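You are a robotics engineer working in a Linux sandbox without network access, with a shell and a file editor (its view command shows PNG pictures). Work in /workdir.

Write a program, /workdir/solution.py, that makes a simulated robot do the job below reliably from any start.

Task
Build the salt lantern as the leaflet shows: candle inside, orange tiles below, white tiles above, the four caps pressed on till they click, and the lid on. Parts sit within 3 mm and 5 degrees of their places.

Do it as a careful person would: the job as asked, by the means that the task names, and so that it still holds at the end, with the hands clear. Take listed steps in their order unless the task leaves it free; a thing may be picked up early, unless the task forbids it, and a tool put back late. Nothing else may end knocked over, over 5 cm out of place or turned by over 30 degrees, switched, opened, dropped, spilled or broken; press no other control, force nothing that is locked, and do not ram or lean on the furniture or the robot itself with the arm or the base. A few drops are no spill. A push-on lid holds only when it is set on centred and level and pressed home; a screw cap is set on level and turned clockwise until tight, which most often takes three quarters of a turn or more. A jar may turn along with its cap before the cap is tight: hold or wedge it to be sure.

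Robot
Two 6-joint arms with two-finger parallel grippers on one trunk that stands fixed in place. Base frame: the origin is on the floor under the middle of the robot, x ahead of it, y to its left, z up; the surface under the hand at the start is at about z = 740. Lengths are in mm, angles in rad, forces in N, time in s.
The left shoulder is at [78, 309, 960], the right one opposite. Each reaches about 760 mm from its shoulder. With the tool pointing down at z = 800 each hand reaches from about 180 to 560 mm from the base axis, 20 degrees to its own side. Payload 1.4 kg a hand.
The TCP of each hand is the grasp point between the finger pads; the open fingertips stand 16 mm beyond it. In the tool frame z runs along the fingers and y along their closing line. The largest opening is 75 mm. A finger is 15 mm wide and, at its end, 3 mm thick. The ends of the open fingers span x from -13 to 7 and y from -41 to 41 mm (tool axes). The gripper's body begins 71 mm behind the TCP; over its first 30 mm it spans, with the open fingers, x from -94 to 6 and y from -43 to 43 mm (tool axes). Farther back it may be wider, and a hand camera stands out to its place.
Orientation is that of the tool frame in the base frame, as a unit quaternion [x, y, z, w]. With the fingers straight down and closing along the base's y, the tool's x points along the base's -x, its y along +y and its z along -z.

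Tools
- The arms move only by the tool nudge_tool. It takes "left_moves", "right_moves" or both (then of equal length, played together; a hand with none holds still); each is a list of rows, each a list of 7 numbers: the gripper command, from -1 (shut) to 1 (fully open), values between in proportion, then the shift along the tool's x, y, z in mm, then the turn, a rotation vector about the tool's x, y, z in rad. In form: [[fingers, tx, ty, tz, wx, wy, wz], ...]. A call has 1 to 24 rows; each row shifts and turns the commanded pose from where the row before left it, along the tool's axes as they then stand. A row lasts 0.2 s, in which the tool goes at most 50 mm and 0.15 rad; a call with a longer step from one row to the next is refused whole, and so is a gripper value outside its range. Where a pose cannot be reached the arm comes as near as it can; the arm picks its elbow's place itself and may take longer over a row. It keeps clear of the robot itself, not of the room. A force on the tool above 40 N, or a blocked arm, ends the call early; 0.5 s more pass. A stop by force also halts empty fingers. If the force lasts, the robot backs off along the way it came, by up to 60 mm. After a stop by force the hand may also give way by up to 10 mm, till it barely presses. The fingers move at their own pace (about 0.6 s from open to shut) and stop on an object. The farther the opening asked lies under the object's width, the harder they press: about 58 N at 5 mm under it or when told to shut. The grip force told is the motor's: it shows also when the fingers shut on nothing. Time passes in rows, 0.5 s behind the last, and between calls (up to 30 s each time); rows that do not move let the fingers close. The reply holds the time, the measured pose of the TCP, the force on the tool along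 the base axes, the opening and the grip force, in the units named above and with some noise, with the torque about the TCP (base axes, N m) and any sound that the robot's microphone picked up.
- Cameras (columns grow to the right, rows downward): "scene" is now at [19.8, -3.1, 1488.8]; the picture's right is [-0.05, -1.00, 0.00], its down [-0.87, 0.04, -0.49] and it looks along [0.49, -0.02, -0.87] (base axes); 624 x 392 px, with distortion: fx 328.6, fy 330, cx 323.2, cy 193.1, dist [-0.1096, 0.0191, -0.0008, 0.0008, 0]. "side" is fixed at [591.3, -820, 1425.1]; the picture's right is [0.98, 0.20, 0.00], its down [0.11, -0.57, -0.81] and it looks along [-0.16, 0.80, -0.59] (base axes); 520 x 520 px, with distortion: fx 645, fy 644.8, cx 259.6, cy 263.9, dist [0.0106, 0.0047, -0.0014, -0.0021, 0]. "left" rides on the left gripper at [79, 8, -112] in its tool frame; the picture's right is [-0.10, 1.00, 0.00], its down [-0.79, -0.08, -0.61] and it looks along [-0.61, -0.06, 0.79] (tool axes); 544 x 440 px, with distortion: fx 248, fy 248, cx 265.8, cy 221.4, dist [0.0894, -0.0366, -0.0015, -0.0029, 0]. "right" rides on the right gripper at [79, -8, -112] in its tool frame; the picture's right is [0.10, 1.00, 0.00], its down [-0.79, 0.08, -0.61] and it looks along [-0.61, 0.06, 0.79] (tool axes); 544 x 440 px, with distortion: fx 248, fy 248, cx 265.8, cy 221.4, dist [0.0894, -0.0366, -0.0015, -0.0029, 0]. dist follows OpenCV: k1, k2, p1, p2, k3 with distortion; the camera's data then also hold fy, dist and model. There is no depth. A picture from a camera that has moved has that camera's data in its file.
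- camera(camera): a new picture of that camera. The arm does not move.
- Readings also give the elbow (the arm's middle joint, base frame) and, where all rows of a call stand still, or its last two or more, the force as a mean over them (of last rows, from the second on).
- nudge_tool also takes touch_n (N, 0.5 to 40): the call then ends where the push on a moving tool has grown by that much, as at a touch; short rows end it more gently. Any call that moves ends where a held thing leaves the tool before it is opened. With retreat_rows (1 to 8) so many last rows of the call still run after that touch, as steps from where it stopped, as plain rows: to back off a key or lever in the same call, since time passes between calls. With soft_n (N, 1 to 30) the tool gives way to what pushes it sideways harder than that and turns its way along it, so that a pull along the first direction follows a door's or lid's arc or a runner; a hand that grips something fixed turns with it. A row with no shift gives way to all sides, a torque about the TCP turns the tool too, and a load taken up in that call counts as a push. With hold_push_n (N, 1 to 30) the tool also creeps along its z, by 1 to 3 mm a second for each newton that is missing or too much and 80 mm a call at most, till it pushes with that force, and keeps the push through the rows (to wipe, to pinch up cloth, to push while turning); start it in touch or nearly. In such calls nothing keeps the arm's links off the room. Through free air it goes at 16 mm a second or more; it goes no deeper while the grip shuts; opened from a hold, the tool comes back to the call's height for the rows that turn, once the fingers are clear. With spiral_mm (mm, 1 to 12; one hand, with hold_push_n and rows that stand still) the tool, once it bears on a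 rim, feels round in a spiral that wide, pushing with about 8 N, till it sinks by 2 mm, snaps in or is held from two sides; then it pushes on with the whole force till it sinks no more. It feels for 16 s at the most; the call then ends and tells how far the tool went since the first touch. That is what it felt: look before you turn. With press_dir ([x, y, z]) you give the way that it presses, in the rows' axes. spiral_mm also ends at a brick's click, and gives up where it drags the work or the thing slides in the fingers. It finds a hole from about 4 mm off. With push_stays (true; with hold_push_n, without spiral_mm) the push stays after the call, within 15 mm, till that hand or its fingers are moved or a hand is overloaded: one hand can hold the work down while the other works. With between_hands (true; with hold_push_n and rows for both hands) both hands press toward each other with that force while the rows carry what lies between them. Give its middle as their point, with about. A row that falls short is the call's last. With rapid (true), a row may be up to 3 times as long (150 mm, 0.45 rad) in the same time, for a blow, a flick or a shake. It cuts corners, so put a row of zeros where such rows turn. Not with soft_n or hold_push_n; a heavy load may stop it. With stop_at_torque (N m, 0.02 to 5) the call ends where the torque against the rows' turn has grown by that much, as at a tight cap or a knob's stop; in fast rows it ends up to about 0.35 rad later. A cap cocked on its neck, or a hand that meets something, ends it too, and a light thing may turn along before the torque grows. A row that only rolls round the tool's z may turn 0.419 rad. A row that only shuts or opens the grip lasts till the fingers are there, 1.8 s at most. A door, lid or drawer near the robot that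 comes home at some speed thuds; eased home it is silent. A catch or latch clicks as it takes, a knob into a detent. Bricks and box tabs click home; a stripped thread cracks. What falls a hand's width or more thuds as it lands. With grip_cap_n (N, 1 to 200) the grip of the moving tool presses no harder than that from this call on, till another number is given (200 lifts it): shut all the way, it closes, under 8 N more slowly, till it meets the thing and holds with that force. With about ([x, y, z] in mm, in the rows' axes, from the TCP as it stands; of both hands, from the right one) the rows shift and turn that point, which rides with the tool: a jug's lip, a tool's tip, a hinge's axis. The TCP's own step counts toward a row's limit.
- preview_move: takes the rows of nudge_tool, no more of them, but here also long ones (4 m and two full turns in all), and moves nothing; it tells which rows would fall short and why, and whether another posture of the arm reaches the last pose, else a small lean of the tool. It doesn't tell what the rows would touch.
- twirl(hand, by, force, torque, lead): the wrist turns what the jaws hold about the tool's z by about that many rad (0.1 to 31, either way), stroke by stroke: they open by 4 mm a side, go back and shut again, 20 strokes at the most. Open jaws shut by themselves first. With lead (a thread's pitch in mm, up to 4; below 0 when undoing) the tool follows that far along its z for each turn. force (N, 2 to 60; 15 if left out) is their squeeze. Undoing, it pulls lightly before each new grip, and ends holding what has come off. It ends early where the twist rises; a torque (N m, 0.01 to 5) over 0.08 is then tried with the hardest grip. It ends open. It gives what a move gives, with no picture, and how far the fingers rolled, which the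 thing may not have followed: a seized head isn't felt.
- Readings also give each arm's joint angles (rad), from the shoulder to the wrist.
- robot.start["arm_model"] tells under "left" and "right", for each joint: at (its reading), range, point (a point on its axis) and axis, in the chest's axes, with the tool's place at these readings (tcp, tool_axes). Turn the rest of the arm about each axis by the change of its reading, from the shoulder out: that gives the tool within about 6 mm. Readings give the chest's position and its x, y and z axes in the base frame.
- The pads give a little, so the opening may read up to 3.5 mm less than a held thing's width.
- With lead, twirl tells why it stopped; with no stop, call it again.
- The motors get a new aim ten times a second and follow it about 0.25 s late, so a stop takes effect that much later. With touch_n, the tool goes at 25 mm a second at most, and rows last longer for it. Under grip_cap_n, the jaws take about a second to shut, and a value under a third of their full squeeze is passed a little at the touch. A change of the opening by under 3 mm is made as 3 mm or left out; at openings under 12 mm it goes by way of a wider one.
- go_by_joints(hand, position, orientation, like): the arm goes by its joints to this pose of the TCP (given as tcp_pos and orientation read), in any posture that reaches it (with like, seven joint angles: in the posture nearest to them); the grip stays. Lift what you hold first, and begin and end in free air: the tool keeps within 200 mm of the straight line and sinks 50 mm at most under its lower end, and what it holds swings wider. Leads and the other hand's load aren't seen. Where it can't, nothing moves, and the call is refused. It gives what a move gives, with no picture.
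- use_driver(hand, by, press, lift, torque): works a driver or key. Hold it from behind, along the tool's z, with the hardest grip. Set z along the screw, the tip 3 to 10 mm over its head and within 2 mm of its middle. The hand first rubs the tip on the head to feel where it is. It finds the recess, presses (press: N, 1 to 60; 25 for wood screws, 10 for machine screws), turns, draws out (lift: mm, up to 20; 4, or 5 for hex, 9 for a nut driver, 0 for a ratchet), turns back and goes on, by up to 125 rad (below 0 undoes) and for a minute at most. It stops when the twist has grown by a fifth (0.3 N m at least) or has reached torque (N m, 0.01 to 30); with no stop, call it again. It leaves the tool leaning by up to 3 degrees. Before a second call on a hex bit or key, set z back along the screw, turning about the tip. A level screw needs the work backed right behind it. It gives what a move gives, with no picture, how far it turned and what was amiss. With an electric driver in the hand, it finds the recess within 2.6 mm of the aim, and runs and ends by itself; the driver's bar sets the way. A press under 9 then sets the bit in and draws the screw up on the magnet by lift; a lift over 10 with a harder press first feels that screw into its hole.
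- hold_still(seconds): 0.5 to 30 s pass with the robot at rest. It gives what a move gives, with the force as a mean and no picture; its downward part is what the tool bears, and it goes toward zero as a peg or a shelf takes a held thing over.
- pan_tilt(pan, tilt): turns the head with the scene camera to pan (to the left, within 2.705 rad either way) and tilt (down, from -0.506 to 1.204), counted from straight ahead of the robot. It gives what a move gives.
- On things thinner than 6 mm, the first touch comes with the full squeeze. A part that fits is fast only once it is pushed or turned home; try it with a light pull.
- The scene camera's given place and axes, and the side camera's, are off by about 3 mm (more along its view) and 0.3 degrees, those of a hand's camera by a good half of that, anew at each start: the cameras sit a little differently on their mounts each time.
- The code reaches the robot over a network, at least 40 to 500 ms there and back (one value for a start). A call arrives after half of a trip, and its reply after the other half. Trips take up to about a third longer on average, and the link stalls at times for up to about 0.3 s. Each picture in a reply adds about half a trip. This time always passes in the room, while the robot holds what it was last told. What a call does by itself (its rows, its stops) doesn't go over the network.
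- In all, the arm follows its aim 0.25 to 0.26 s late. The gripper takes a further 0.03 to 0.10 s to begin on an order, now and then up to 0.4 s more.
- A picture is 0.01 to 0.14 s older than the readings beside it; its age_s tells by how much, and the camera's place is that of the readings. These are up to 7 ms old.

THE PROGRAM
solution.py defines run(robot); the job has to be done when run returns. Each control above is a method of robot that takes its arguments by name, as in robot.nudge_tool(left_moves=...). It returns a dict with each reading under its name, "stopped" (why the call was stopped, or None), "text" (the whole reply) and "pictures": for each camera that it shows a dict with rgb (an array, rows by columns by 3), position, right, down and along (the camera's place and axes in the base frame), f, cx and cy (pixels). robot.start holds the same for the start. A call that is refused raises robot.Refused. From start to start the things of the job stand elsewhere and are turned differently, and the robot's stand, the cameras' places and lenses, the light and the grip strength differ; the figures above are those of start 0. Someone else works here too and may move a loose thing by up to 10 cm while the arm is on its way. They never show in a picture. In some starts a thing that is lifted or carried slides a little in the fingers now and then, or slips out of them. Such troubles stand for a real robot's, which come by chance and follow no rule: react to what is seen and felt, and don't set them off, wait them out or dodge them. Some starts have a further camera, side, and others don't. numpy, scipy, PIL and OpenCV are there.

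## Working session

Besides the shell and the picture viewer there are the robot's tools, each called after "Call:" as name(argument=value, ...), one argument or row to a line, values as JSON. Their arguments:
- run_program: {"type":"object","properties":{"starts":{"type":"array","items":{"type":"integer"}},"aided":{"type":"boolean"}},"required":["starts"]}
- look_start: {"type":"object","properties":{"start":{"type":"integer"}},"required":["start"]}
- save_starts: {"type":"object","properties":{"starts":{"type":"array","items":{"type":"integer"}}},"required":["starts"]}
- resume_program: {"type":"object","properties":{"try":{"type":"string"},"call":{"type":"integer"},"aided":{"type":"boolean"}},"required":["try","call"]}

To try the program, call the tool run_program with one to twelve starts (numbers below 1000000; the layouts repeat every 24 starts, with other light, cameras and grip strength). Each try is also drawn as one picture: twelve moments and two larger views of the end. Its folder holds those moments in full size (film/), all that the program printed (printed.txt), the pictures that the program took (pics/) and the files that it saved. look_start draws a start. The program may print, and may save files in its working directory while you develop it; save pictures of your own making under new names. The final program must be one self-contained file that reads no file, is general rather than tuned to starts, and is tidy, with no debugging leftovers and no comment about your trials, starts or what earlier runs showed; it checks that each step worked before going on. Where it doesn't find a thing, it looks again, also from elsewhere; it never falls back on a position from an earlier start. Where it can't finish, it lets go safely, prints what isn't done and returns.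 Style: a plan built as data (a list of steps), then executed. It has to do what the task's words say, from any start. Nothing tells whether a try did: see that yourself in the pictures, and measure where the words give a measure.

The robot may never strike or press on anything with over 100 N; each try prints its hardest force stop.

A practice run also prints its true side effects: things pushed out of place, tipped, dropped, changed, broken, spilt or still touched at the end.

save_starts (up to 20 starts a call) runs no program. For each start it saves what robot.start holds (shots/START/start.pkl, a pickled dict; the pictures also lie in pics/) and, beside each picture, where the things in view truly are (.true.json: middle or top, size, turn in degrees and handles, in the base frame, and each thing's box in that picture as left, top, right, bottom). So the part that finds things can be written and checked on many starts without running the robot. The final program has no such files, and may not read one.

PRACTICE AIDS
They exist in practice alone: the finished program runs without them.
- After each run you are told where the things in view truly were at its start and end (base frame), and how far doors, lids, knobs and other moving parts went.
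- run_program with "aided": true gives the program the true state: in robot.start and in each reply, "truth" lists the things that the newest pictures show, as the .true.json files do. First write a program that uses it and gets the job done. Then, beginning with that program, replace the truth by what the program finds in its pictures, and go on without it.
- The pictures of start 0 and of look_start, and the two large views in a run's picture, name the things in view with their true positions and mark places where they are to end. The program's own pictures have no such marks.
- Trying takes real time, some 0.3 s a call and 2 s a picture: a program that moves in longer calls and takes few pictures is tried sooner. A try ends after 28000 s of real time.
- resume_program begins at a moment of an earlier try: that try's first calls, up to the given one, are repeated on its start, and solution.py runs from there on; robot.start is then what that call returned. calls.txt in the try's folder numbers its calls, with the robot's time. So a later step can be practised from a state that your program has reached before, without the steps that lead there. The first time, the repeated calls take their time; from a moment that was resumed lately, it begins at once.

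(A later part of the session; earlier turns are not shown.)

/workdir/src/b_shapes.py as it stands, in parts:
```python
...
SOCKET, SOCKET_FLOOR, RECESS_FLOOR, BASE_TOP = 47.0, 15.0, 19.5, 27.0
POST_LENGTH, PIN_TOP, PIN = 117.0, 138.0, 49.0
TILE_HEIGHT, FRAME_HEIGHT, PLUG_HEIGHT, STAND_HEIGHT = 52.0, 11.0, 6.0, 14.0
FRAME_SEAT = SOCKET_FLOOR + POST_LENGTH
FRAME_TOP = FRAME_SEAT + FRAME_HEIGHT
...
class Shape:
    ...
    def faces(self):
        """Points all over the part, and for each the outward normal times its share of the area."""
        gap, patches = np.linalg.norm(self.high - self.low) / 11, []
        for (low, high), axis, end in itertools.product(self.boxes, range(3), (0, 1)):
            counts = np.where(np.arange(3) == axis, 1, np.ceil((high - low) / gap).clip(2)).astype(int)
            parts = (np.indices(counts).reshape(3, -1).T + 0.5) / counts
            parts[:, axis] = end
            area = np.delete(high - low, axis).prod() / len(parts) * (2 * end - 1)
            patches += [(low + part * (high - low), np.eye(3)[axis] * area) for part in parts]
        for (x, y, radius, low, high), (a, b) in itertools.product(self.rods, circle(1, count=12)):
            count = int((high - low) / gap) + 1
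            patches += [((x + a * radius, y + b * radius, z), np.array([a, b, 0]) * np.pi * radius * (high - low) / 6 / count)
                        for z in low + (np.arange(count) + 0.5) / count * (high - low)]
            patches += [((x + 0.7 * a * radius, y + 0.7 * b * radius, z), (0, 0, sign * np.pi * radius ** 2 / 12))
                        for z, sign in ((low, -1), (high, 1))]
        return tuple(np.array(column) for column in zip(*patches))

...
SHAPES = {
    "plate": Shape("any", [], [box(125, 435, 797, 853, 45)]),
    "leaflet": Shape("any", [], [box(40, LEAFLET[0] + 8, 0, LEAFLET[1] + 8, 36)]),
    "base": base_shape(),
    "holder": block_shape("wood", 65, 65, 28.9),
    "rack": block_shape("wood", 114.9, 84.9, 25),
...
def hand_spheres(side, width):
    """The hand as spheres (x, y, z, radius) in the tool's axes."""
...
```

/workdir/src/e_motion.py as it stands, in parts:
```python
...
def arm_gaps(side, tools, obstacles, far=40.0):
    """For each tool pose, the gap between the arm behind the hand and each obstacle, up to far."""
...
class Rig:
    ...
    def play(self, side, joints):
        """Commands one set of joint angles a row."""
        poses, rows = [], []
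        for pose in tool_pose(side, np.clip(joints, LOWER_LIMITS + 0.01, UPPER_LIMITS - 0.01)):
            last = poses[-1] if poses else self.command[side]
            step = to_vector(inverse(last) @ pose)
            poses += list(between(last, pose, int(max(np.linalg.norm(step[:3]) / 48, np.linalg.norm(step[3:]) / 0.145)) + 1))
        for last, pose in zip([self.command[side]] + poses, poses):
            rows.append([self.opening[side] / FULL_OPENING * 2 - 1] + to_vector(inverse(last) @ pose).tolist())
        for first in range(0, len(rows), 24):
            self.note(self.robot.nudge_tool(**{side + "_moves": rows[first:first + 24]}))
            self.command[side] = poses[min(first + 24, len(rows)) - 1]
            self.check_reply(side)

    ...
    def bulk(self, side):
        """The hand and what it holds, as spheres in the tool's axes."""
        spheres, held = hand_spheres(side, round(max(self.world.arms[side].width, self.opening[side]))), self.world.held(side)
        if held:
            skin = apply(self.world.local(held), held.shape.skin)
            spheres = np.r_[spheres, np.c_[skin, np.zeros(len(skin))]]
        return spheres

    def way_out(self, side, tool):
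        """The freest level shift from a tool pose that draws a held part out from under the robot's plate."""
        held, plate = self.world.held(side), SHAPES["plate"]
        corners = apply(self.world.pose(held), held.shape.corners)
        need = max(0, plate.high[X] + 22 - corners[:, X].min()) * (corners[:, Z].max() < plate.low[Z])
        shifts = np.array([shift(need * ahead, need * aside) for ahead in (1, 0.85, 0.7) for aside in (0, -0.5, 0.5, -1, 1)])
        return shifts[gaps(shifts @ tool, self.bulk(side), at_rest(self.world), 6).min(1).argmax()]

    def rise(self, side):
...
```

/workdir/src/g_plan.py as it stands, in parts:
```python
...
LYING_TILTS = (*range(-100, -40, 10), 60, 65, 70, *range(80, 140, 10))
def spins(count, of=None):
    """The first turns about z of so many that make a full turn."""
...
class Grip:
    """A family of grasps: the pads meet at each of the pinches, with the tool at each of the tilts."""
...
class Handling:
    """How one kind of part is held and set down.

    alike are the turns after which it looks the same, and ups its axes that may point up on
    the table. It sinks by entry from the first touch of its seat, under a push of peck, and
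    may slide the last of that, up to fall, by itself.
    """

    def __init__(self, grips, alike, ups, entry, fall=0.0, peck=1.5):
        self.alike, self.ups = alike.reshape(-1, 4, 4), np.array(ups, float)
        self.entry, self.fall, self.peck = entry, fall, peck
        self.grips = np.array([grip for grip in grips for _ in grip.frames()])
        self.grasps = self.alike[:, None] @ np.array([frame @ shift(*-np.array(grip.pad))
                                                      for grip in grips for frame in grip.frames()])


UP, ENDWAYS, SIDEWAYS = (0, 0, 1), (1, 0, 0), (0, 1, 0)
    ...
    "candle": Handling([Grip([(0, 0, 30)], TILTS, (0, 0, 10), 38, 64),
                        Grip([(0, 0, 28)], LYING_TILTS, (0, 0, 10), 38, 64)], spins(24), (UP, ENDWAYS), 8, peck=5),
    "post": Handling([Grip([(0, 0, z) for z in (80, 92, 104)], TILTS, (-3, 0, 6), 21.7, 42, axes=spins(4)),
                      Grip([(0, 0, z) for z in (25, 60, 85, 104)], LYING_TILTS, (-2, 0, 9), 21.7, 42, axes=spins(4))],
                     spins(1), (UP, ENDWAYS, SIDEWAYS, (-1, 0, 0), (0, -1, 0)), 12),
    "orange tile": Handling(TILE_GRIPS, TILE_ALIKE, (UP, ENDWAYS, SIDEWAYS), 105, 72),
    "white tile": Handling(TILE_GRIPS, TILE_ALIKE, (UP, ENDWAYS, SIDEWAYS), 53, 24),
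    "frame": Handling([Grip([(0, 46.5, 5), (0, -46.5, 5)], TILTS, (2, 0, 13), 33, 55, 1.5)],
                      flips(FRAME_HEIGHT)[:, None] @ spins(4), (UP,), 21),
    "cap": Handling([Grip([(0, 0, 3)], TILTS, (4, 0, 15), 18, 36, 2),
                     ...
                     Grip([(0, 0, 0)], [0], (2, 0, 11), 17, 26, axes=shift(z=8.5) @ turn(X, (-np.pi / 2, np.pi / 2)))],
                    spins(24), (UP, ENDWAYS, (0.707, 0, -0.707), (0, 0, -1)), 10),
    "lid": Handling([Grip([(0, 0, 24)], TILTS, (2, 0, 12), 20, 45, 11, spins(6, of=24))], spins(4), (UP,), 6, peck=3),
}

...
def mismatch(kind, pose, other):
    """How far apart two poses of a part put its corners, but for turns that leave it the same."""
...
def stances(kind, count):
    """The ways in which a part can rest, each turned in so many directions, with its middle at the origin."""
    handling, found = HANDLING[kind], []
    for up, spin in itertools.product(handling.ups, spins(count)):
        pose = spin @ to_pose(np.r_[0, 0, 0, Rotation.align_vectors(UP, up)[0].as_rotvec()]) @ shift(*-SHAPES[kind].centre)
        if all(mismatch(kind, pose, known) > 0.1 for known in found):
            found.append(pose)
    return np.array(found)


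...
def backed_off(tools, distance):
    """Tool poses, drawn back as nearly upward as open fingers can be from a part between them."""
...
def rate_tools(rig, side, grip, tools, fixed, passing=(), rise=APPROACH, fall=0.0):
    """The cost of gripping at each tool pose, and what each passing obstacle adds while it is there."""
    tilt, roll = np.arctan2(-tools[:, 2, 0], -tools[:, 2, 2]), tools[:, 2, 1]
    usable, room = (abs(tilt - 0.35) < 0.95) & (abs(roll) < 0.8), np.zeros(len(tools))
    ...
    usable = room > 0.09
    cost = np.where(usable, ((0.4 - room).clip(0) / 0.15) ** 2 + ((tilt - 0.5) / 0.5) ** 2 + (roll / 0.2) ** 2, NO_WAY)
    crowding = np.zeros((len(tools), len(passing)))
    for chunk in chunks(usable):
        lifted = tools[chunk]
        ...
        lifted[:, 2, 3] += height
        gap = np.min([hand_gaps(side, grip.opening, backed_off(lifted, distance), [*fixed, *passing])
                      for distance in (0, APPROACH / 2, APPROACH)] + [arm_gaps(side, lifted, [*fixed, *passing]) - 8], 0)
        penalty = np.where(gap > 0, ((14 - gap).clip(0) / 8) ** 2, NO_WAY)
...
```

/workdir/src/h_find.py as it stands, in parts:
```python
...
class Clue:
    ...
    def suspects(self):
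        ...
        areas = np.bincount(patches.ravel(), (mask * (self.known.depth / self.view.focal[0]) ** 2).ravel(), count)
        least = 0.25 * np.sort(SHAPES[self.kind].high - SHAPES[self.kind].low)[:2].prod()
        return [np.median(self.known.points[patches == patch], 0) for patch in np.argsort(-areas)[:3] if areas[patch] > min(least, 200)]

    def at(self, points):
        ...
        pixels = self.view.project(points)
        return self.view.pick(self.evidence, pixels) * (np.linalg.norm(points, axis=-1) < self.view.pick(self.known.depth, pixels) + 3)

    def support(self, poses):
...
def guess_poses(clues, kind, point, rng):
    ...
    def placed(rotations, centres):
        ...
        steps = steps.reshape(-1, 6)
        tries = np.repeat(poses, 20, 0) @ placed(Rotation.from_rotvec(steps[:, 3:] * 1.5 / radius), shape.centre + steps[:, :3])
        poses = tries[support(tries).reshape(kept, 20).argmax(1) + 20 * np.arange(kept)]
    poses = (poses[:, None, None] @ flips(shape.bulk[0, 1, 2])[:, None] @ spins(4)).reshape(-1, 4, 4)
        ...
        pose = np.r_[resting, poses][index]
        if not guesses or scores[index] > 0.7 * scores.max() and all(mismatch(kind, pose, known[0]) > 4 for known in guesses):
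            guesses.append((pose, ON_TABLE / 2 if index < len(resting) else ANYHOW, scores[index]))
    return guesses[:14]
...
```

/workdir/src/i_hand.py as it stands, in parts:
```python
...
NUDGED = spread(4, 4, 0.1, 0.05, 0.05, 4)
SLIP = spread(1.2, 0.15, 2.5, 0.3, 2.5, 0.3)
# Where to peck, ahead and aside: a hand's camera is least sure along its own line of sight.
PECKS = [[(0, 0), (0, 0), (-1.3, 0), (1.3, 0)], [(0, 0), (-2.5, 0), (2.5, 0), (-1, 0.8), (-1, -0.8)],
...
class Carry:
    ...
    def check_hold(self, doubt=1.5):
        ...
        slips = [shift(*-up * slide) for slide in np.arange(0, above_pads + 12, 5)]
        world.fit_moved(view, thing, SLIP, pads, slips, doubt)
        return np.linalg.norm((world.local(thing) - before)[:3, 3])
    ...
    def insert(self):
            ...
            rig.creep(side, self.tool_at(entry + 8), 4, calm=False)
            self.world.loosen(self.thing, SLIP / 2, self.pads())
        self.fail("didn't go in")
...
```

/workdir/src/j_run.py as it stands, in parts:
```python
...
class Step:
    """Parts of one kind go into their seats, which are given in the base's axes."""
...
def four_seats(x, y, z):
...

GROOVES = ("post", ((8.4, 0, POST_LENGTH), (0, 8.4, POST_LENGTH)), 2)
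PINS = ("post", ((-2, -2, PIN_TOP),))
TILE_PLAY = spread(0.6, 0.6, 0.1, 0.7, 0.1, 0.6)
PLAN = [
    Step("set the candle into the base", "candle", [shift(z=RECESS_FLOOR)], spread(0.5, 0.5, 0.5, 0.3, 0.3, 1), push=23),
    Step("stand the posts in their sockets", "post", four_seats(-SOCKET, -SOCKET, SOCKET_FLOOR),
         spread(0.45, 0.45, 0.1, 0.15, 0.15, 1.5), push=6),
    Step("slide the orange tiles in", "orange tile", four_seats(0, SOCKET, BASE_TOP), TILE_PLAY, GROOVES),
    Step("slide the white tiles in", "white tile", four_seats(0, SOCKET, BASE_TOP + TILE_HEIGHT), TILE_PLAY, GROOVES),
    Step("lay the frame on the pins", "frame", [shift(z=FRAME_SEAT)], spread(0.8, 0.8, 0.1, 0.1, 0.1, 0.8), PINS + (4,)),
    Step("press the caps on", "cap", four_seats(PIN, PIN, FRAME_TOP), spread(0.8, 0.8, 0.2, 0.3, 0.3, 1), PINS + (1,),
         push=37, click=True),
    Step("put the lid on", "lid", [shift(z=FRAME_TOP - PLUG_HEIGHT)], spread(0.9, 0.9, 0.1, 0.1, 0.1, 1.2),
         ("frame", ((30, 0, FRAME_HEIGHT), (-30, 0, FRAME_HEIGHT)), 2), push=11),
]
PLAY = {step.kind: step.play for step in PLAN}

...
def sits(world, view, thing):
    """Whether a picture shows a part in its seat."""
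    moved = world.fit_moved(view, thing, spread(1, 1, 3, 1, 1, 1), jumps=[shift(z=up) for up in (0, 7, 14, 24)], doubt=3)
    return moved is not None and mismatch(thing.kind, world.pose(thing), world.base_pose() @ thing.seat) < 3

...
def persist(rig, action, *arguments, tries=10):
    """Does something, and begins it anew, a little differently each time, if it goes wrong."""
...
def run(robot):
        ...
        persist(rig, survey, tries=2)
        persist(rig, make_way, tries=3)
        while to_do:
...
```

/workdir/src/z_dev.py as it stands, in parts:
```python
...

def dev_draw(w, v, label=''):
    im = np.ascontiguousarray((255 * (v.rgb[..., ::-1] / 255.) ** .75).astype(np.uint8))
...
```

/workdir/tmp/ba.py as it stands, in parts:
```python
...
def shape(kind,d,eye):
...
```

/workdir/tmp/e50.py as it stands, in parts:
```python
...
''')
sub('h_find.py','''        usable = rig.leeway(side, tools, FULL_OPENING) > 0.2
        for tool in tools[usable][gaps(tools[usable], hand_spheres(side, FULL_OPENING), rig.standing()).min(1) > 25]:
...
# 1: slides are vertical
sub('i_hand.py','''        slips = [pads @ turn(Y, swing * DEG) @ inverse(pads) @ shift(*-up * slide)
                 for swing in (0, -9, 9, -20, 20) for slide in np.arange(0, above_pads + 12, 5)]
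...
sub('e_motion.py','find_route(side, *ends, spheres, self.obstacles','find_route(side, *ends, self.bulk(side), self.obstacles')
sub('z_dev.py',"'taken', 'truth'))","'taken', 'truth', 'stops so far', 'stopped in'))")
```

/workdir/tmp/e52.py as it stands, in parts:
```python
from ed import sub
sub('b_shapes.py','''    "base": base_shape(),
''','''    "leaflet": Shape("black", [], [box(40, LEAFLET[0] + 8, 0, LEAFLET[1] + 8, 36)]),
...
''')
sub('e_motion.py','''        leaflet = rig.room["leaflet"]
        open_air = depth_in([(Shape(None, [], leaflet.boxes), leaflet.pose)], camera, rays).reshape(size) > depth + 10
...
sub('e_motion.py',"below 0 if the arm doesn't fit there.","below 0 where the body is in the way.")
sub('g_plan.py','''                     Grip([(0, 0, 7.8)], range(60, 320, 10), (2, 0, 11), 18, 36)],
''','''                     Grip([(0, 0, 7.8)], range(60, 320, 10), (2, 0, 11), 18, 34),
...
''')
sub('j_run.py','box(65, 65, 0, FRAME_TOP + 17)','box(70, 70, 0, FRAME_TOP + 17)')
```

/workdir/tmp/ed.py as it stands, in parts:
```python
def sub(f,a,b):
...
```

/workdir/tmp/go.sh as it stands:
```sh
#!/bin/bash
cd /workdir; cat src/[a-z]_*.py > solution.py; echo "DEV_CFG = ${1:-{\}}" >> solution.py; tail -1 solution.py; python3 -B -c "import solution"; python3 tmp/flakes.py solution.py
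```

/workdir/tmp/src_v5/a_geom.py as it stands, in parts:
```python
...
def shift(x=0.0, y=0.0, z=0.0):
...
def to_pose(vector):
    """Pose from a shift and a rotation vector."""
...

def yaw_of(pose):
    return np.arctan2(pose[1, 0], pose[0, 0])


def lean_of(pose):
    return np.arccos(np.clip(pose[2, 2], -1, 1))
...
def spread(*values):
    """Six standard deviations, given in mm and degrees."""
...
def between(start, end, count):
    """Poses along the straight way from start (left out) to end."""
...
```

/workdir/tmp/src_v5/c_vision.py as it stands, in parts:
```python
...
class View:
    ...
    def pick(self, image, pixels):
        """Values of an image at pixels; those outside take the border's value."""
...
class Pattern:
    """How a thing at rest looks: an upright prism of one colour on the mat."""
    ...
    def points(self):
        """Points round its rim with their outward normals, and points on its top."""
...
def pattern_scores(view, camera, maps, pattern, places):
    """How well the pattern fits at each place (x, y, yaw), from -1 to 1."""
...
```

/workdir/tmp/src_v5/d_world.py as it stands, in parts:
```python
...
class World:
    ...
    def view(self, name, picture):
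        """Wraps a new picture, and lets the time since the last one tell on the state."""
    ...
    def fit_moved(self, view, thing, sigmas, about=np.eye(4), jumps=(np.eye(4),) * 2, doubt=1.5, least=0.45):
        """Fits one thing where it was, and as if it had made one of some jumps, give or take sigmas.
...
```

```bash
cd /workdir && cat src/c_vision.py; cat src/[a-y]_*.py > tmp/final.py; python3 tmp/flakes.py tmp/final.py all
```

```text
# ---------------------------------------------------------------- pictures

# Ranges of brightness, blueness and greenness (logarithms), counted from the mat's own.
COLOURS = {
    "mat": [((-9, 9), (-0.18, 9), (-9, 9))],
    "slate": [((-1.4, 0.1), (-0.58, -0.2), (-9, 9))],
    "wood": [((-0.2, 0.8), (-1.3, -0.55), (-0.04, 0.1))],
    "walnut": [((-2.5, 0.15), (-1.7, -0.55), (-0.2, 0.01))],
    "brass": [((-2.5, 0.6), (-9, -0.4), (0.015, 9)), ((0.3, 9), (-9, -0.3), (-9, 9))],
    "white": [((-0.15, 9), (-0.85, -0.25), (-9, 9))],
    "orange": [((-1.5, 0.5), (-9, -0.95), (-9, 0.04))],
}
COLOUR_SOFTNESS = (0.25, 0.12, 0.04)
DIRECTIONS = 8


class View:
    """One picture, with its lens and what can be read from its pixels."""

    def __init__(self, name, picture):
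        self.name, self.rgb = name, picture["rgb"]
        u, _, vt = np.linalg.svd(np.array([picture[k] for k in ("right", "down", "along")]).T)
        self.given = shift(*picture["position"])
        self.given[:3, :3] = u @ vt
        self.focal = np.array([picture["f"], picture.get("fy", picture["f"])], float)
        self.middle = np.array([picture["cx"], picture["cy"]], float)
        self.lens = np.array(picture.get("dist", np.zeros(5)), float)
        self.size = np.array(self.rgb.shape[1::-1])
        self.smooth = cv2.GaussianBlur(self.rgb.astype(np.float32), (0, 0), 0.7)
        self.clear = np.zeros(self.rgb.shape[:2], np.uint8)
        self.clear[4:-4, 4:-4] = 1
        grain = abs(self.smooth[:, 2:] - self.smooth[:, :-2])[::3, ::3] / 2
        self.grain = float(np.median(np.linalg.norm(grain, axis=2)))
        self.tones, self.maps = None, {}

    def project(self, points):
        """Pixels of points that are given in the camera's axes."""
        flat = np.clip(points[..., :2] / np.maximum(points[..., 2:], 1), -1.6, 1.6)
        x, y = flat[..., 0], flat[..., 1]
        r = np.minimum(x * x + y * y, 2.2)
        k1, k2, p1, p2, k3 = self.lens
        gain = 1 + r * (k1 + r * (k2 + r * k3))
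        return np.stack([x * gain + 2 * p1 * x * y + p2 * (r + 2 * x * x),
                         y * gain + p1 * (r + 2 * y * y) + 2 * p2 * x * y], -1) * self.focal + self.middle

    def rays(self):
        """The unit ray of each pixel, row by row, in the camera's axes."""
        pixels = np.indices(self.clear.shape)[::-1].reshape(2, -1).T
        flat = cv2.undistortPoints(((pixels - self.middle) / self.focal)[:, None], np.eye(3), self.lens)[:, 0]
        return np.c_[flat, np.ones(len(flat))] / np.sqrt(1 + (flat ** 2).sum(1, keepdims=True))

    def pick(self, image, pixels):
        """Values of an image at pixels; those outside take the border's value."""
        index = np.clip(pixels + 0.5, 0, self.size - 1).astype(np.int32)
        return image[index[..., 1], index[..., 0]]

    def cover(self, points, margin, image=None):
        """Blanks out the convex hull of points in the camera's axes."""
        image = self.clear if image is None else image
        hull = cv2.convexHull(np.round(self.project(points)).astype(np.int32))
        cv2.fillConvexPoly(image, hull, 0)
        cv2.polylines(image, [hull], True, 0, 2 * margin + 1)

    def learn_mat(self, camera):
        """Takes the mat's colour from the pixels that look onto the table."""
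        logs = np.log(self.smooth + 6)
        tones = np.stack([logs.mean(2), logs[..., 2] - logs[..., 0],
                          logs[..., 1] - (logs[..., 0] + logs[..., 2]) / 2], -1)
        table = np.mgrid[200:700:8, -550:450:8, TABLE:TABLE + 1].reshape(3, -1).T
        pixels = self.project(apply(inverse(camera), table))
        seen = self.pick(tones, pixels[self.pick(self.clear, pixels) > 0])
        seen = seen if len(seen) > 200 else tones[::4, ::4].reshape(-1, 3)
        self.tones = tones - np.median(seen[seen[:, 1] > np.percentile(seen[:, 1], 92) - 0.07], 0)

    def colour(self, name):
        """Map of how well each pixel fits a colour, from 0 to 1."""
        if name not in self.maps:
            self.maps[name] = np.max([np.prod(
                [np.clip(0.5 + np.minimum(self.tones[..., i] - low, high - self.tones[..., i]) / soft, 0, 1)
                 for i, ((low, high), soft) in enumerate(zip(ranges, COLOUR_SOFTNESS))], 0)
                for ranges in COLOURS[name]], 0).astype(np.float32)
        return self.maps[name]

    def contrast(self, slope, brightness):
        """How surely a slope of colour is an edge, from 0 to 1."""
        return np.clip((slope - 2 * self.grain) / (1.5 + 2 * self.grain + 0.06 * brightness), 0, 1)

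    def edge_maps(self, radius):
        """For each direction, how much of an edge lies within a radius of each pixel."""
        if 0 not in self.maps:
            dx, dy = (cv2.Sobel(self.smooth, -1, i, 1 - i, scale=0.125) for i in (1, 0))
            xx, xy, yy = ((a * b).sum(2) for a, b in ((dx, dx), (dx, dy), (dy, dy)))
            strength = self.contrast(np.sqrt(xx + yy) * 0.7, self.smooth.mean(2)) * self.clear
            angles = (np.arange(DIRECTIONS) * np.pi / DIRECTIONS).astype(np.float32)
            self.maps[0] = [strength * ((xx * c * c + 2 * xy * c * s + yy * s * s) / (xx + yy + 1e-6)) ** 5
                            for c, s in zip(np.cos(angles), np.sin(angles))]
        if radius not in self.maps:
            disc = cv2.getStructuringElement(cv2.MORPH_ELLIPSE, (radius // 2 * 2 + 1,) * 2)
            near = [cv2.GaussianBlur(cv2.dilate(m.astype(np.float32), disc), (0, 0), 0.6 * radius)
                    for m in self.maps[0]]
            self.maps[radius] = np.array([m - 0.5 * cv2.blur(m, (12 + 4 * radius,) * 2) for m in near])
        return self.maps[radius]

    def nearest_edges(self, pixels, normals, reach):
        """Distance along each normal to the picture's best edge, and that edge's contrast."""
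        steps = np.arange(-reach - 1, reach + 1.01, 0.5)
        line = pixels[:, None] + normals[:, None] * steps[:, None]
        along = (normals[:, ::-1] * [1, -1])[:, None]
        colours = sum(cv2.remap(self.smooth, (line + along * k).astype(np.float32), None,
                                cv2.INTER_CUBIC, borderMode=cv2.BORDER_REPLICATE)
                      for k in (-1.2, 0, 1.2)) / 3
        slope = np.linalg.norm(colours[:, 2:] - colours[:, :-2], axis=2)
        before, peak, after = slope[:, :-2], slope[:, 1:-1], slope[:, 2:]
        contrast = self.contrast(peak, colours[:, 2:-2].mean(2)) * (peak > before) * (peak >= after)
        liking = (contrast + 0.002 * peak * (contrast > 0)) * np.exp(-(steps[2:-2] / reach) ** 2)
        best = np.arange(len(pixels)), liking.argmax(1)
        bend = np.minimum(before[best] - 2 * peak[best] + after[best], -1e-6)
        offset = steps[2:-2][best[1]] + np.clip(0.25 * (before[best] - after[best]) / bend, -0.5, 0.5)
        return offset, contrast[best]


def depth_in(scene, camera, points):
    """Distance from the camera to the first part on the way toward each point."""
    rays = points / np.linalg.norm(points, axis=1, keepdims=True)
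    depth = np.full(len(points), np.inf)
    for shape, pose in scene:
        local = inverse(pose) @ camera
        centre = apply(inverse(local), shape.centre)
        near = np.linalg.norm(np.cross(rays, centre), axis=1) < np.linalg.norm(shape.high - shape.low) / 2 + 1
        if near.any():
            depth[near] = np.minimum(depth[near], shape.depth(local[:3, 3], rays[near] @ local[:3, :3].T))
    return depth


def edge_samples(view, camera, models, scene, gap=3.5):
    """Points on the visible edges of models (shape, pose), with the scene in the way."""
    found = []
    for index, (shape, pose) in enumerate(models):
        edges = apply(pose, shape.edges_from(apply(inverse(pose), camera[:3, 3])))
        edges[..., 2] = np.maximum(edges[..., 2], TABLE + MAT)
        on_mat = edges[..., 2].max(1) < TABLE + MAT + 0.5
        edges = apply(inverse(camera), edges)
        ends = view.project(edges)
        counts = np.clip(np.round(np.linalg.norm(ends[:, 1] - ends[:, 0], axis=1) / gap), 1, 90).astype(int)
        edge = np.repeat(np.arange(len(edges)), counts)
        part = (np.arange(len(edge)) - (np.cumsum(counts) - counts)[edge] + 0.5) / counts[edge]
        runs = (edges[:, 1] - edges[:, 0])[edge]
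        found.append((np.full(len(edge), index), edge + 1000 * index,
                      edges[edge, 0] + runs * part[:, None], runs, on_mat[edge]))
    owner, edge, points, runs, on_mat = (np.concatenate(column) for column in zip(*found))
    pixels = view.project(points)
    keep = (points[:, 2] > 30) & (view.pick(view.clear, pixels) > 0)
    keep[keep] = depth_in(scene, camera, points[keep]) > np.linalg.norm(points[keep], axis=1)
    normals = (view.project(points + runs * 1e-3) - pixels)[:, ::-1] * [1, -1]
    normals /= np.linalg.norm(normals, axis=1, keepdims=True) + 1e-12

    kept = np.flatnonzero(keep)
    a, b = kept[cKDTree(pixels[kept]).query_pairs(4.5, output_type="ndarray")].T
    apart = pixels[a] - pixels[b]
    across = abs((apart * normals[a]).sum(1))
    crowded = ((edge[a] != edge[b]) & (abs((normals[a] * normals[b]).sum(1)) > 0.8) & (across > 0.6)
               & (across < 2.8) & (across > 0.35 * np.linalg.norm(apart, axis=1)))
    sharp = np.ones(len(keep), bool)
    sharp[a[crowded]] = sharp[b[crowded]] = False

    s = SimpleNamespace(owner=owner[keep], points=points[keep], pixels=pixels[keep],
                        normals=normals[keep], sharp=sharp[keep])
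    aside = np.c_[s.normals * 2.5 / view.focal * s.points[:, 2:], np.zeros(len(s.owner))]
    beside = np.zeros((2, len(s.owner)))
    for index, model in enumerate(models):
        own = s.owner == index
        beside[:, own] = [np.isfinite(depth_in([model], camera, (s.points + sign * aside)[own])) for sign in (1, -1)]
    s.inward, s.solid = beside[0] - beside[1], beside.max(0)
    _, which, counts = np.unique(edge[keep], return_inverse=True, return_counts=True)
    s.weight = np.where(on_mat[keep], 0.3, 1) * np.where(s.sharp, 1, 0.05) / (0.12 + 0.02 * counts[which])
    s.vote = np.where(s.sharp, 1, 0.4) * np.where(s.inward != 0, 1, 0.5) / np.maximum(counts[which], 8)
    return s


def hunt_edges(view, s, motion, rng):
    """Searches widely for the change of state (in standard deviations) that fits the edges best."""
    chosen = rng.permutation(len(s.owner))[:450]
    pixels, normals, motion = s.pixels[chosen], s.normals[chosen], motion[chosen]
    inward = 2.5 * normals * s.inward[chosen, None]
    direction = np.round(np.arctan2(normals[:, 1], normals[:, 0]) / np.pi * DIRECTIONS).astype(int) % DIRECTIONS
    flat = motion.reshape(-1, motion.shape[2])
    sizes, axes = np.linalg.eigh(flat.T @ flat / len(pixels))
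    sizes, axes = sizes[-14:].clip(1e-9), axes[:, -14:]
    flat = (flat @ axes).astype(np.float32)
    wander = np.sqrt(sizes.sum())
    radii = [r for r in (8, 5, 3, 2, 1) if r <= max(1, 0.6 * wander)]
    guesses = rng.normal(size=(int(np.clip(150 * wander, 300, 2500)), len(sizes))) * 1.2
    guesses[0] = 0
    for radius in np.repeat(radii + [1], 2):
        moved = pixels + (guesses.astype(np.float32) @ flat.T).reshape(len(guesses), -1, 2)
        index = np.clip(moved + 0.5, 0, view.size - 1).astype(np.int32)
        score = view.edge_maps(int(radius))[direction, index[..., 1], index[..., 0]].mean(1)
        score -= 0.5 * (view.pick(view.colour("mat"), moved + inward) * s.solid[chosen]).mean(1)
        score -= 0.004 * (guesses ** 2).sum(1)
        best = guesses[np.argsort(-score)[:24]]
        step = 1 / np.sqrt(4 + sizes * 6 / radius ** 2)
        guesses = np.r_[best, np.repeat(best, 10, 0) + rng.normal(size=(240, len(sizes))) * step]
    return axes @ best[0]


# ---------------------------------------------------------------- finding things

@dataclass
class Pattern:
    """How a thing at rest looks: an upright prism of one colour on the mat."""
    kind: str
    half: tuple                 # half its length and width, or its radius
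    low: float
    high: float
    period: float               # the turn after which it looks the same; 0 if round
    rest: np.ndarray = field(default_factory=lambda: np.eye(4))
    hole: float = 0.0

    def points(self):
        """Points round its rim with their outward normals, and points on its top."""
        if len(self.half) == 1:
            normals = circle(1, count=12)
            return normals * self.half[0], normals, normals[::3] * self.half[0] * 0.3
        normals = np.repeat([(1, 0), (0, 1), (-1, 0), (0, -1)], 5, 0)
        rim = (normals + normals[:, ::-1] * np.tile(np.linspace(-0.8, 0.8, 5), 4)[:, None]) * self.half
        top = rim[::2] * (0.72 if self.hole or self.kind in ("rack", "holder") else 0.45)
        if self.hole:
            rim, normals = np.r_[rim, normals[::5] * self.hole], np.r_[normals, -normals[::5] * 2]
        return rim, normals, top


def pattern_scores(view, camera, maps, pattern, places):
    """How well the pattern fits at each place (x, y, yaw), from -1 to 1."""
    rim, normals, top = pattern.points()
    cos, sin = np.cos(places[:, 2:]), np.sin(places[:, 2:])
    rim, normals, top = (np.stack([p[:, 0] * cos - p[:, 1] * sin, p[:, 0] * sin + p[:, 1] * cos], -1)
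                         for p in (rim, normals, top))
    rim, top = rim + places[:, None, :2], top + places[:, None, :2]
    facing = ((camera[:2, 3] - rim) * normals).sum(2) > 0
    height = TABLE + np.where(facing, pattern.low, pattern.high)
    margin = np.clip(0.3 * min(pattern.half), 3.5, 6)

    def value(image, xy, z):
        points = np.concatenate([xy, np.broadcast_to(z, xy.shape[:2])[..., None]], -1)
        return view.pick(image, view.project(apply(inverse(camera), points))).mean(1)

    return (0.3 * value(maps.solid, rim - margin * normals, height)
            + 0.3 * value(maps.inside, top, TABLE + pattern.high)
            + 0.4 * value(maps.outside, rim + margin * normals, height))


def find_pattern(view, camera, free, pattern, area):
    """The best places for a pattern within an area (x0, x1, y0, y1), as (score, pose)."""
    mat, own = view.colour("mat"), view.colour(SHAPES[pattern.kind].colour)
    maps = SimpleNamespace(solid=(1 - 2 * mat) * free, inside=(2 * own - 1) * free, outside=(mat - own) * free)
    gap = np.clip(0.3 * min(pattern.half), 3, 8)
    grid = np.mgrid[area[0]:area[1]:gap, area[2]:area[3]:gap].reshape(2, -1).T
    grid = grid[pattern_scores(view, camera, maps, Pattern(pattern.kind, (min(pattern.half),), pattern.low,
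                                                           pattern.high, 0), np.c_[grid, grid[:, 0] * 0])
                .argsort()[::-1][:1200]]
    swing = 1.5 * gap / max(pattern.half)
    yaws = np.arange(-pattern.period / 2, pattern.period / 2, swing) if pattern.period else np.zeros(1)
    places = np.c_[np.repeat(grid, len(yaws), 0), np.tile(yaws, len(grid))]
    scores = pattern_scores(view, camera, maps, pattern, places)
    nudges = np.mgrid[-2:3, -2:3, -2:3].reshape(3, -1).T * [gap / 3, gap / 3, swing / 3 * bool(pattern.period)]
    found = []
    while len(found) < 10 and len(places):
        near = places[scores.argmax()] + nudges
        fine = pattern_scores(view, camera, maps, pattern, near)
        x, y, yaw = near[fine > fine.max() - 0.02].mean(0)
        found.append((fine.max(), spot(x, y, TABLE, yaw) @ pattern.rest))
        apart = np.hypot(places[:, 0] - x, places[:, 1] - y) > min(1.8 * min(pattern.half), 25)
        if pattern.period:
            apart |= np.cos((places[:, 2] - yaw) * 2 * np.pi / pattern.period) < np.cos(0.25 * 2 * np.pi / pattern.period)
        places, scores = places[apart], scores[apart]
    return sorted(found, key=lambda hit: -hit[0])
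unused local swing in between 99
unused local travel in between 99
unused local low in uprights 209
unused local high in uprights 209
unused local area in faces 249
unused local x in faces 249
unused local y in faces 249
unused local radius in faces 249
unused local a in faces 249
unused local b in faces 249
unused local gap in box_points 294
unused local width in finger_slices 382
unused local sign in finger_slices 382
unused local z in finger_slices 382
unused local thick in finger_slices 382
unused local width in hand_spheres 389
unused local near in hand_spheres 389
unused local far in hand_spheres 389
unused local thick in hand_spheres 389
unused local xy in edge_maps 492
unused local strength in edge_maps 492
unused local disc in edge_maps 492
unused local aside in edge_samples 539
unused local model in edge_samples 539
unused local kind in of_kind 742
unused local self in note_fit 942
unused local without in at_rest 1026
unused local obstacles in arm_gaps 1055
unused local far in arm_gaps 1055
unused local frames in arm_gaps 1055
unused local start in creep 1229
unused local need in way_out 1264
unused local but in look 1332
unused local tips in frames 1522
unused local frames in frames 1522
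unused local turned in table_places 1610
unused local side in falls 1640
unused local obstacles in falls 1640
unused local base in direct_move 1701
unused local take in detour 1726
unused local least in suspects 1763
unused local sigmas in all_stances 1831
unused local score in all_stances 1831
unused local distances in vantage_points 1840
unused local pose in votes_of 1889
unused local sigmas in votes_of 1889
unused local x in four_seats 2167
unused local y in four_seats 2167
unused local z in four_seats 2167
unused local world in empty_seats 2193
unused local points in true_seat 2198
unused globals ['run', 'yaw_of']
stored only set()
long lines [(260, 126), (678, 122), (1175, 125), (1258, 126), (1269, 125), (1604, 123), (1667, 121), (1769, 136), (1774, 135), (1818, 128), (1826, 126), (2175, 121), (2180, 121), (2252, 121)]
```

```bash
cd /workdir && cat > tmp/e53.py <<'E'
from ed import sub
sub('a_geom.py','''def yaw_of(pose):
    return np.arctan2(pose[1, 0], pose[0, 0])


''','')
sub('z_dev.py','''def dev_draw(''','''def yaw_of(pose):
    return np.arctan2(pose[1, 0], pose[0, 0])


def dev_draw(''')
open('/workdir/tmp/lib.py','a').write('def yaw_of(pose): return np.arctan2(pose[1,0],pose[0,0])\n')
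sub('b_shapes.py','''            patches += [((x + a * radius, y + b * radius, z), np.array([a, b, 0]) * np.pi * radius * (high - low) / 6 / count)
''','''            area = np.pi * radius * (high - low) / 6 / count
            patches += [((x + a * radius, y + b * radius, z), (a * area, b * area, 0))
''')
sub('c_vision.py','''            apart |= np.cos((places[:, 2] - yaw) * 2 * np.pi / pattern.period) < np.cos(0.25 * 2 * np.pi / pattern.period)
''','''            apart |= (places[:, 2] - yaw + 0.25) % pattern.period > 0.5
''')
sub('c_vision.py','''    grid = grid[pattern_scores(view, camera, maps, Pattern(pattern.kind, (min(pattern.half),), pattern.low,
                                                           pattern.high, 0), np.c_[grid, grid[:, 0] * 0])
                .argsort()[::-1][:1200]]
''','''    rounded = Pattern(pattern.kind, (min(pattern.half),), pattern.low, pattern.high, 0)
    grid = grid[pattern_scores(view, camera, maps, rounded, np.c_[grid, np.zeros(len(grid))]).argsort()[::-1][:1200]]
''')
sub('e_motion.py','''            poses += list(between(last, pose, int(max(np.linalg.norm(step[:3]) / 48, np.linalg.norm(step[3:]) / 0.145)) + 1))
''','''            count = int(max(np.linalg.norm(step[:3]) / 48, np.linalg.norm(step[3:]) / 0.145)) + 1
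            poses += list(between(last, pose, count))
''')
sub('e_motion.py','''        spheres, held = hand_spheres(side, round(max(self.world.arms[side].width, self.opening[side]))), self.world.held(side)
''','''        spheres = hand_spheres(side, round(max(self.world.arms[side].width, self.opening[side])))
        held = self.world.held(side)
''')
sub('e_motion.py','''        shifts = np.array([shift(need * ahead, need * aside) for ahead in (1, 0.85, 0.7) for aside in (0, -0.5, 0.5, -1, 1)])
''','''        shifts = np.array([shift(need * ahead, need * aside)
                           for ahead in (1, 0.85, 0.7) for aside in (0, -0.5, 0.5, -1, 1)])
''')
sub('g_plan.py','''        pose = spin @ to_pose(np.r_[0, 0, 0, Rotation.align_vectors(UP, up)[0].as_rotvec()]) @ shift(*-SHAPES[kind].centre)
''','''        upright = to_pose(np.r_[0, 0, 0, Rotation.align_vectors(UP, up)[0].as_rotvec()])
        pose = spin @ upright @ shift(*-SHAPES[kind].centre)
''')
sub('g_plan.py','''    crowding = np.zeros((len(tools), len(passing)))
    for chunk''','''    crowding, obstacles = np.zeros((len(tools), len(passing))), [*fixed, *passing]
    for chunk''')
sub('g_plan.py','''backed_off(lifted, distance), [*fixed, *passing])''','''backed_off(lifted, distance), obstacles)''')
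sub('g_plan.py','''arm_gaps(side, lifted, [*fixed, *passing])''','''arm_gaps(side, lifted, obstacles)''')
sub('h_find.py','''        least = 0.25 * np.sort(SHAPES[self.kind].high - SHAPES[self.kind].low)[:2].prod()
        return [np.median(self.known.points[patches == patch], 0) for patch in np.argsort(-areas)[:3] if areas[patch] > min(least, 200)]
''','''        least = min(200, 0.25 * np.sort(SHAPES[self.kind].high - SHAPES[self.kind].low)[:2].prod())
        return [np.median(self.known.points[patches == patch], 0)
                for patch in np.argsort(-areas)[:3] if areas[patch] > least]
''')
sub('h_find.py','''        return self.view.pick(self.evidence, pixels) * (np.linalg.norm(points, axis=-1) < self.view.pick(self.known.depth, pixels) + 3)
''','''        in_sight = np.linalg.norm(points, axis=-1) < self.view.pick(self.known.depth, pixels) + 3
        return self.view.pick(self.evidence, pixels) * in_sight
''')
sub('h_find.py','''        tries = np.repeat(poses, 20, 0) @ placed(Rotation.from_rotvec(steps[:, 3:] * 1.5 / radius), shape.centre + steps[:, :3])
''','''        nudges = placed(Rotation.from_rotvec(steps[:, 3:] * 1.5 / radius), shape.centre + steps[:, :3])
        tries = np.repeat(poses, 20, 0) @ nudges
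''')
sub('h_find.py','''        if not guesses or scores[index] > 0.7 * scores.max() and all(mismatch(kind, pose, known[0]) > 4 for known in guesses):
''','''        if guesses and scores[index] <= 0.7 * scores.max():
            break
        if all(mismatch(kind, pose, known[0]) > 4 for known in guesses):
''')
sub('j_run.py','''TILE_PLAY = spread(0.6, 0.6, 0.1, 0.7, 0.1, 0.6)
PLAN = [
    Step("set the candle into the base", "candle", [shift(z=RECESS_FLOOR)], spread(0.5, 0.5, 0.5, 0.3, 0.3, 1), push=23),
    Step("stand the posts in their sockets", "post", four_seats(-SOCKET, -SOCKET, SOCKET_FLOOR),
         spread(0.45, 0.45, 0.1, 0.15, 0.15, 1.5), push=6),
    Step("slide the orange tiles in", "orange tile", four_seats(0, SOCKET, BASE_TOP), TILE_PLAY, GROOVES),
    Step("slide the white tiles in", "white tile", four_seats(0, SOCKET, BASE_TOP + TILE_HEIGHT), TILE_PLAY, GROOVES),
    Step("lay the frame on the pins", "frame", [shift(z=FRAME_SEAT)], spread(0.8, 0.8, 0.1, 0.1, 0.1, 0.8), PINS + (4,)),
    Step("press the caps on", "cap", four_seats(PIN, PIN, FRAME_TOP), spread(0.8, 0.8, 0.2, 0.3, 0.3, 1), PINS + (1,),
         push=37, click=True),
    Step("put the lid on", "lid", [shift(z=FRAME_TOP - PLUG_HEIGHT)], spread(0.9, 0.9, 0.1, 0.1, 0.1, 1.2),
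         ("frame", ((30, 0, FRAME_HEIGHT), (-30, 0, FRAME_HEIGHT)), 2), push=11),
]
''','''OPENING = ("frame", ((30, 0, FRAME_HEIGHT), (-30, 0, FRAME_HEIGHT)))
PLAN = [
    Step("set the candle into the base", "candle", [shift(z=RECESS_FLOOR)],
         play=spread(0.5, 0.5, 0.5, 0.3, 0.3, 1), push=23),
    Step("stand the posts in their sockets", "post", four_seats(-SOCKET, -SOCKET, SOCKET_FLOOR),
         play=spread(0.45, 0.45, 0.1, 0.15, 0.15, 1.5), push=6),
    Step("slide the orange tiles in", "orange tile", four_seats(0, SOCKET, BASE_TOP),
         play=spread(0.6, 0.6, 0.1, 0.7, 0.1, 0.6), guides=(*GROOVES, 2)),
    Step("slide the white tiles in", "white tile", four_seats(0, SOCKET, BASE_TOP + TILE_HEIGHT),
         play=spread(0.6, 0.6, 0.1, 0.7, 0.1, 0.6), guides=(*GROOVES, 2)),
    Step("lay the frame on the pins", "frame", [shift(z=FRAME_SEAT)],
         play=spread(0.8, 0.8, 0.1, 0.1, 0.1, 0.8), guides=(*PINS, 4)),
    Step("press the caps on", "cap", four_seats(PIN, PIN, FRAME_TOP),
         play=spread(0.8, 0.8, 0.2, 0.3, 0.3, 1), guides=(*PINS, 1), push=37, click=True),
    Step("put the lid on", "lid", [shift(z=FRAME_TOP - PLUG_HEIGHT)],
         play=spread(0.9, 0.9, 0.1, 0.1, 0.1, 1.2), guides=(*OPENING, 2), push=11),
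]
''')
sub('j_run.py','(0, 8.4, POST_LENGTH)), 2)','(0, 8.4, POST_LENGTH)))')
sub('j_run.py','''    moved = world.fit_moved(view, thing, spread(1, 1, 3, 1, 1, 1), jumps=[shift(z=up) for up in (0, 7, 14, 24)], doubt=3)
''','''    stuck = [shift(z=up) for up in (0, 7, 14, 24)]
    moved = world.fit_moved(view, thing, spread(1, 1, 3, 1, 1, 1), jumps=stuck, doubt=3)
''')
sub('j_run.py','persist(rig, make_way, tries=3)','persist(rig, make_way, tries=6)')
# swing per kind
sub('g_plan.py','''    may slide the last of that, up to fall, by itself.
    """

    def __init__(self, grips, alike, ups, entry, fall=0.0, peck=1.5):''','''    may slide the last of that, up to fall, by itself. When it slips in the fingers, it turns
    by some swing degrees.
    """

    def __init__(self, grips, alike, ups, entry, fall=0.0, peck=1.5, swing=2.5):''')
sub('g_plan.py','''        self.entry, self.fall, self.peck = entry, fall, peck
''','''        self.entry, self.fall, self.peck = entry, fall, peck
        self.slip = spread(1.2, 0.15, 2.5, 0.3, swing, 0.3)
''')
sub('g_plan.py','''                        Grip([(0, 0, 28)], LYING_TILTS, (0, 0, 10), 38, 64)], spins(24), (UP, ENDWAYS), 8, peck=5),''','''                        Grip([(0, 0, 28)], LYING_TILTS, (0, 0, 10), 38, 64)],
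                       spins(24), (UP, ENDWAYS), entry=8, peck=5, swing=1),''')
sub('g_plan.py','(0, -1, 0)), 12),','(0, -1, 0)), entry=12, swing=1),')
sub('g_plan.py','SIDEWAYS), 105, 72),','SIDEWAYS), entry=105, fall=72),')
sub('g_plan.py','SIDEWAYS), 53, 24),','SIDEWAYS), entry=53, fall=24),')
sub('g_plan.py','(UP,), 21),','(UP,), entry=21),')
sub('g_plan.py','(0, 0, -1)), 10),','(0, 0, -1)), entry=10),')
sub('g_plan.py',''' spins(6, of=24))], spins(4), (UP,), 6, peck=3),''',''' spins(6, of=24))],
                    spins(4), (UP,), entry=6, peck=3),''')
sub('i_hand.py','''SLIP = spread(1.2, 0.15, 2.5, 0.3, 2.5, 0.3)
''','')
sub('i_hand.py','thing, SLIP, pads','thing, self.handling.slip, pads')
sub('i_hand.py','SLIP / 2','self.handling.slip / 2')
E
cd tmp; python3 e53.py && ./go.sh; cd ..; cat src/[a-y]_*.py > tmp/final.py; python3 tmp/flakes.py tmp/final.py all | grep -v "unused local"; grep -h -B8 "LOOK CLOSER" runs/025_*/log.txt | grep -B1 "LOOK CLOSER" | grep -v "LOOK\|^--" | cut -c1-170
```

```text
DEV_CFG = {}
unused globals ['run']
stored only set()
long lines []
      candle MOVED fit 0.95/79 (7.6:0.6 s2.1) d[-0.2 0.1 1.4 -0.6 -2.0 0.3] TRUE [3.2 9.1 -0.8] tilt 1/2.1 was 5.7:2.1
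      orange tile MOVED fit 0.92/12 (1.3:0.1 s1.3) d[0.2 1.1 12.5 -0.8 0.0 -0.4] TRUE [0.9 15.5 -11.5] tilt 0/0.7
      orange tile MOVED fit 0.87/15 (1.5:0.2 s3.7) d[0.1 2.8 13.7 -2.7 0.0 -1.9] TRUE [6.9 10.1 -13.8] tilt 0/2.7
      orange tile MOVED fit 1.00/8 (1.0:0.0 s0.8) d[0.0 -0.5 6.7 0.2 0.0 0.8] TRUE [7.0 -0.1 -5.8] tilt 0/0.2
      orange tile MOVED fit 1.00/6 (0.8:0.0 s0.4) d[0.0 -0.2 13.9 0.1 -0.0 0.4] TRUE [-2.5 8.2 -13.0] tilt 0/0.1
      orange tile LOST fit 0.00/0 (59.3:11.6 s3.4) d[0.0 0.0 0.0 -0.0 -0.0 0.0] TRUE [-11.2 2.5 1.0] tilt 0/0.1
      orange tile LOST fit 0.00/0 (55.0:5.3 s3.0) d[-0.0 0.0 0.0 0.0 0.0 0.0] TRUE [-1.4 -13.5 1.1] tilt 0/0.1
      orange tile MOVED fit 1.00/10 (1.1:0.0 s2.3) d[0.1 -1.7 -0.6 0.9 0.1 1.7] TRUE [4.2 2.0 1.7] tilt 0/0.9
      orange tile MOVED fit 1.00/17 (1.8:0.0 s1.8) d[0.0 -0.7 23.6 -0.0 0.0 1.9] TRUE [0.3 -10.0 -22.6] tilt 0/0.1
      orange tile MOVED fit 1.00/13 (1.2:0.0 s1.7) d[0.1 -1.2 12.9 0.7 0.0 1.4] TRUE [-8.8 -0.9 -11.9] tilt 0/0.6
```

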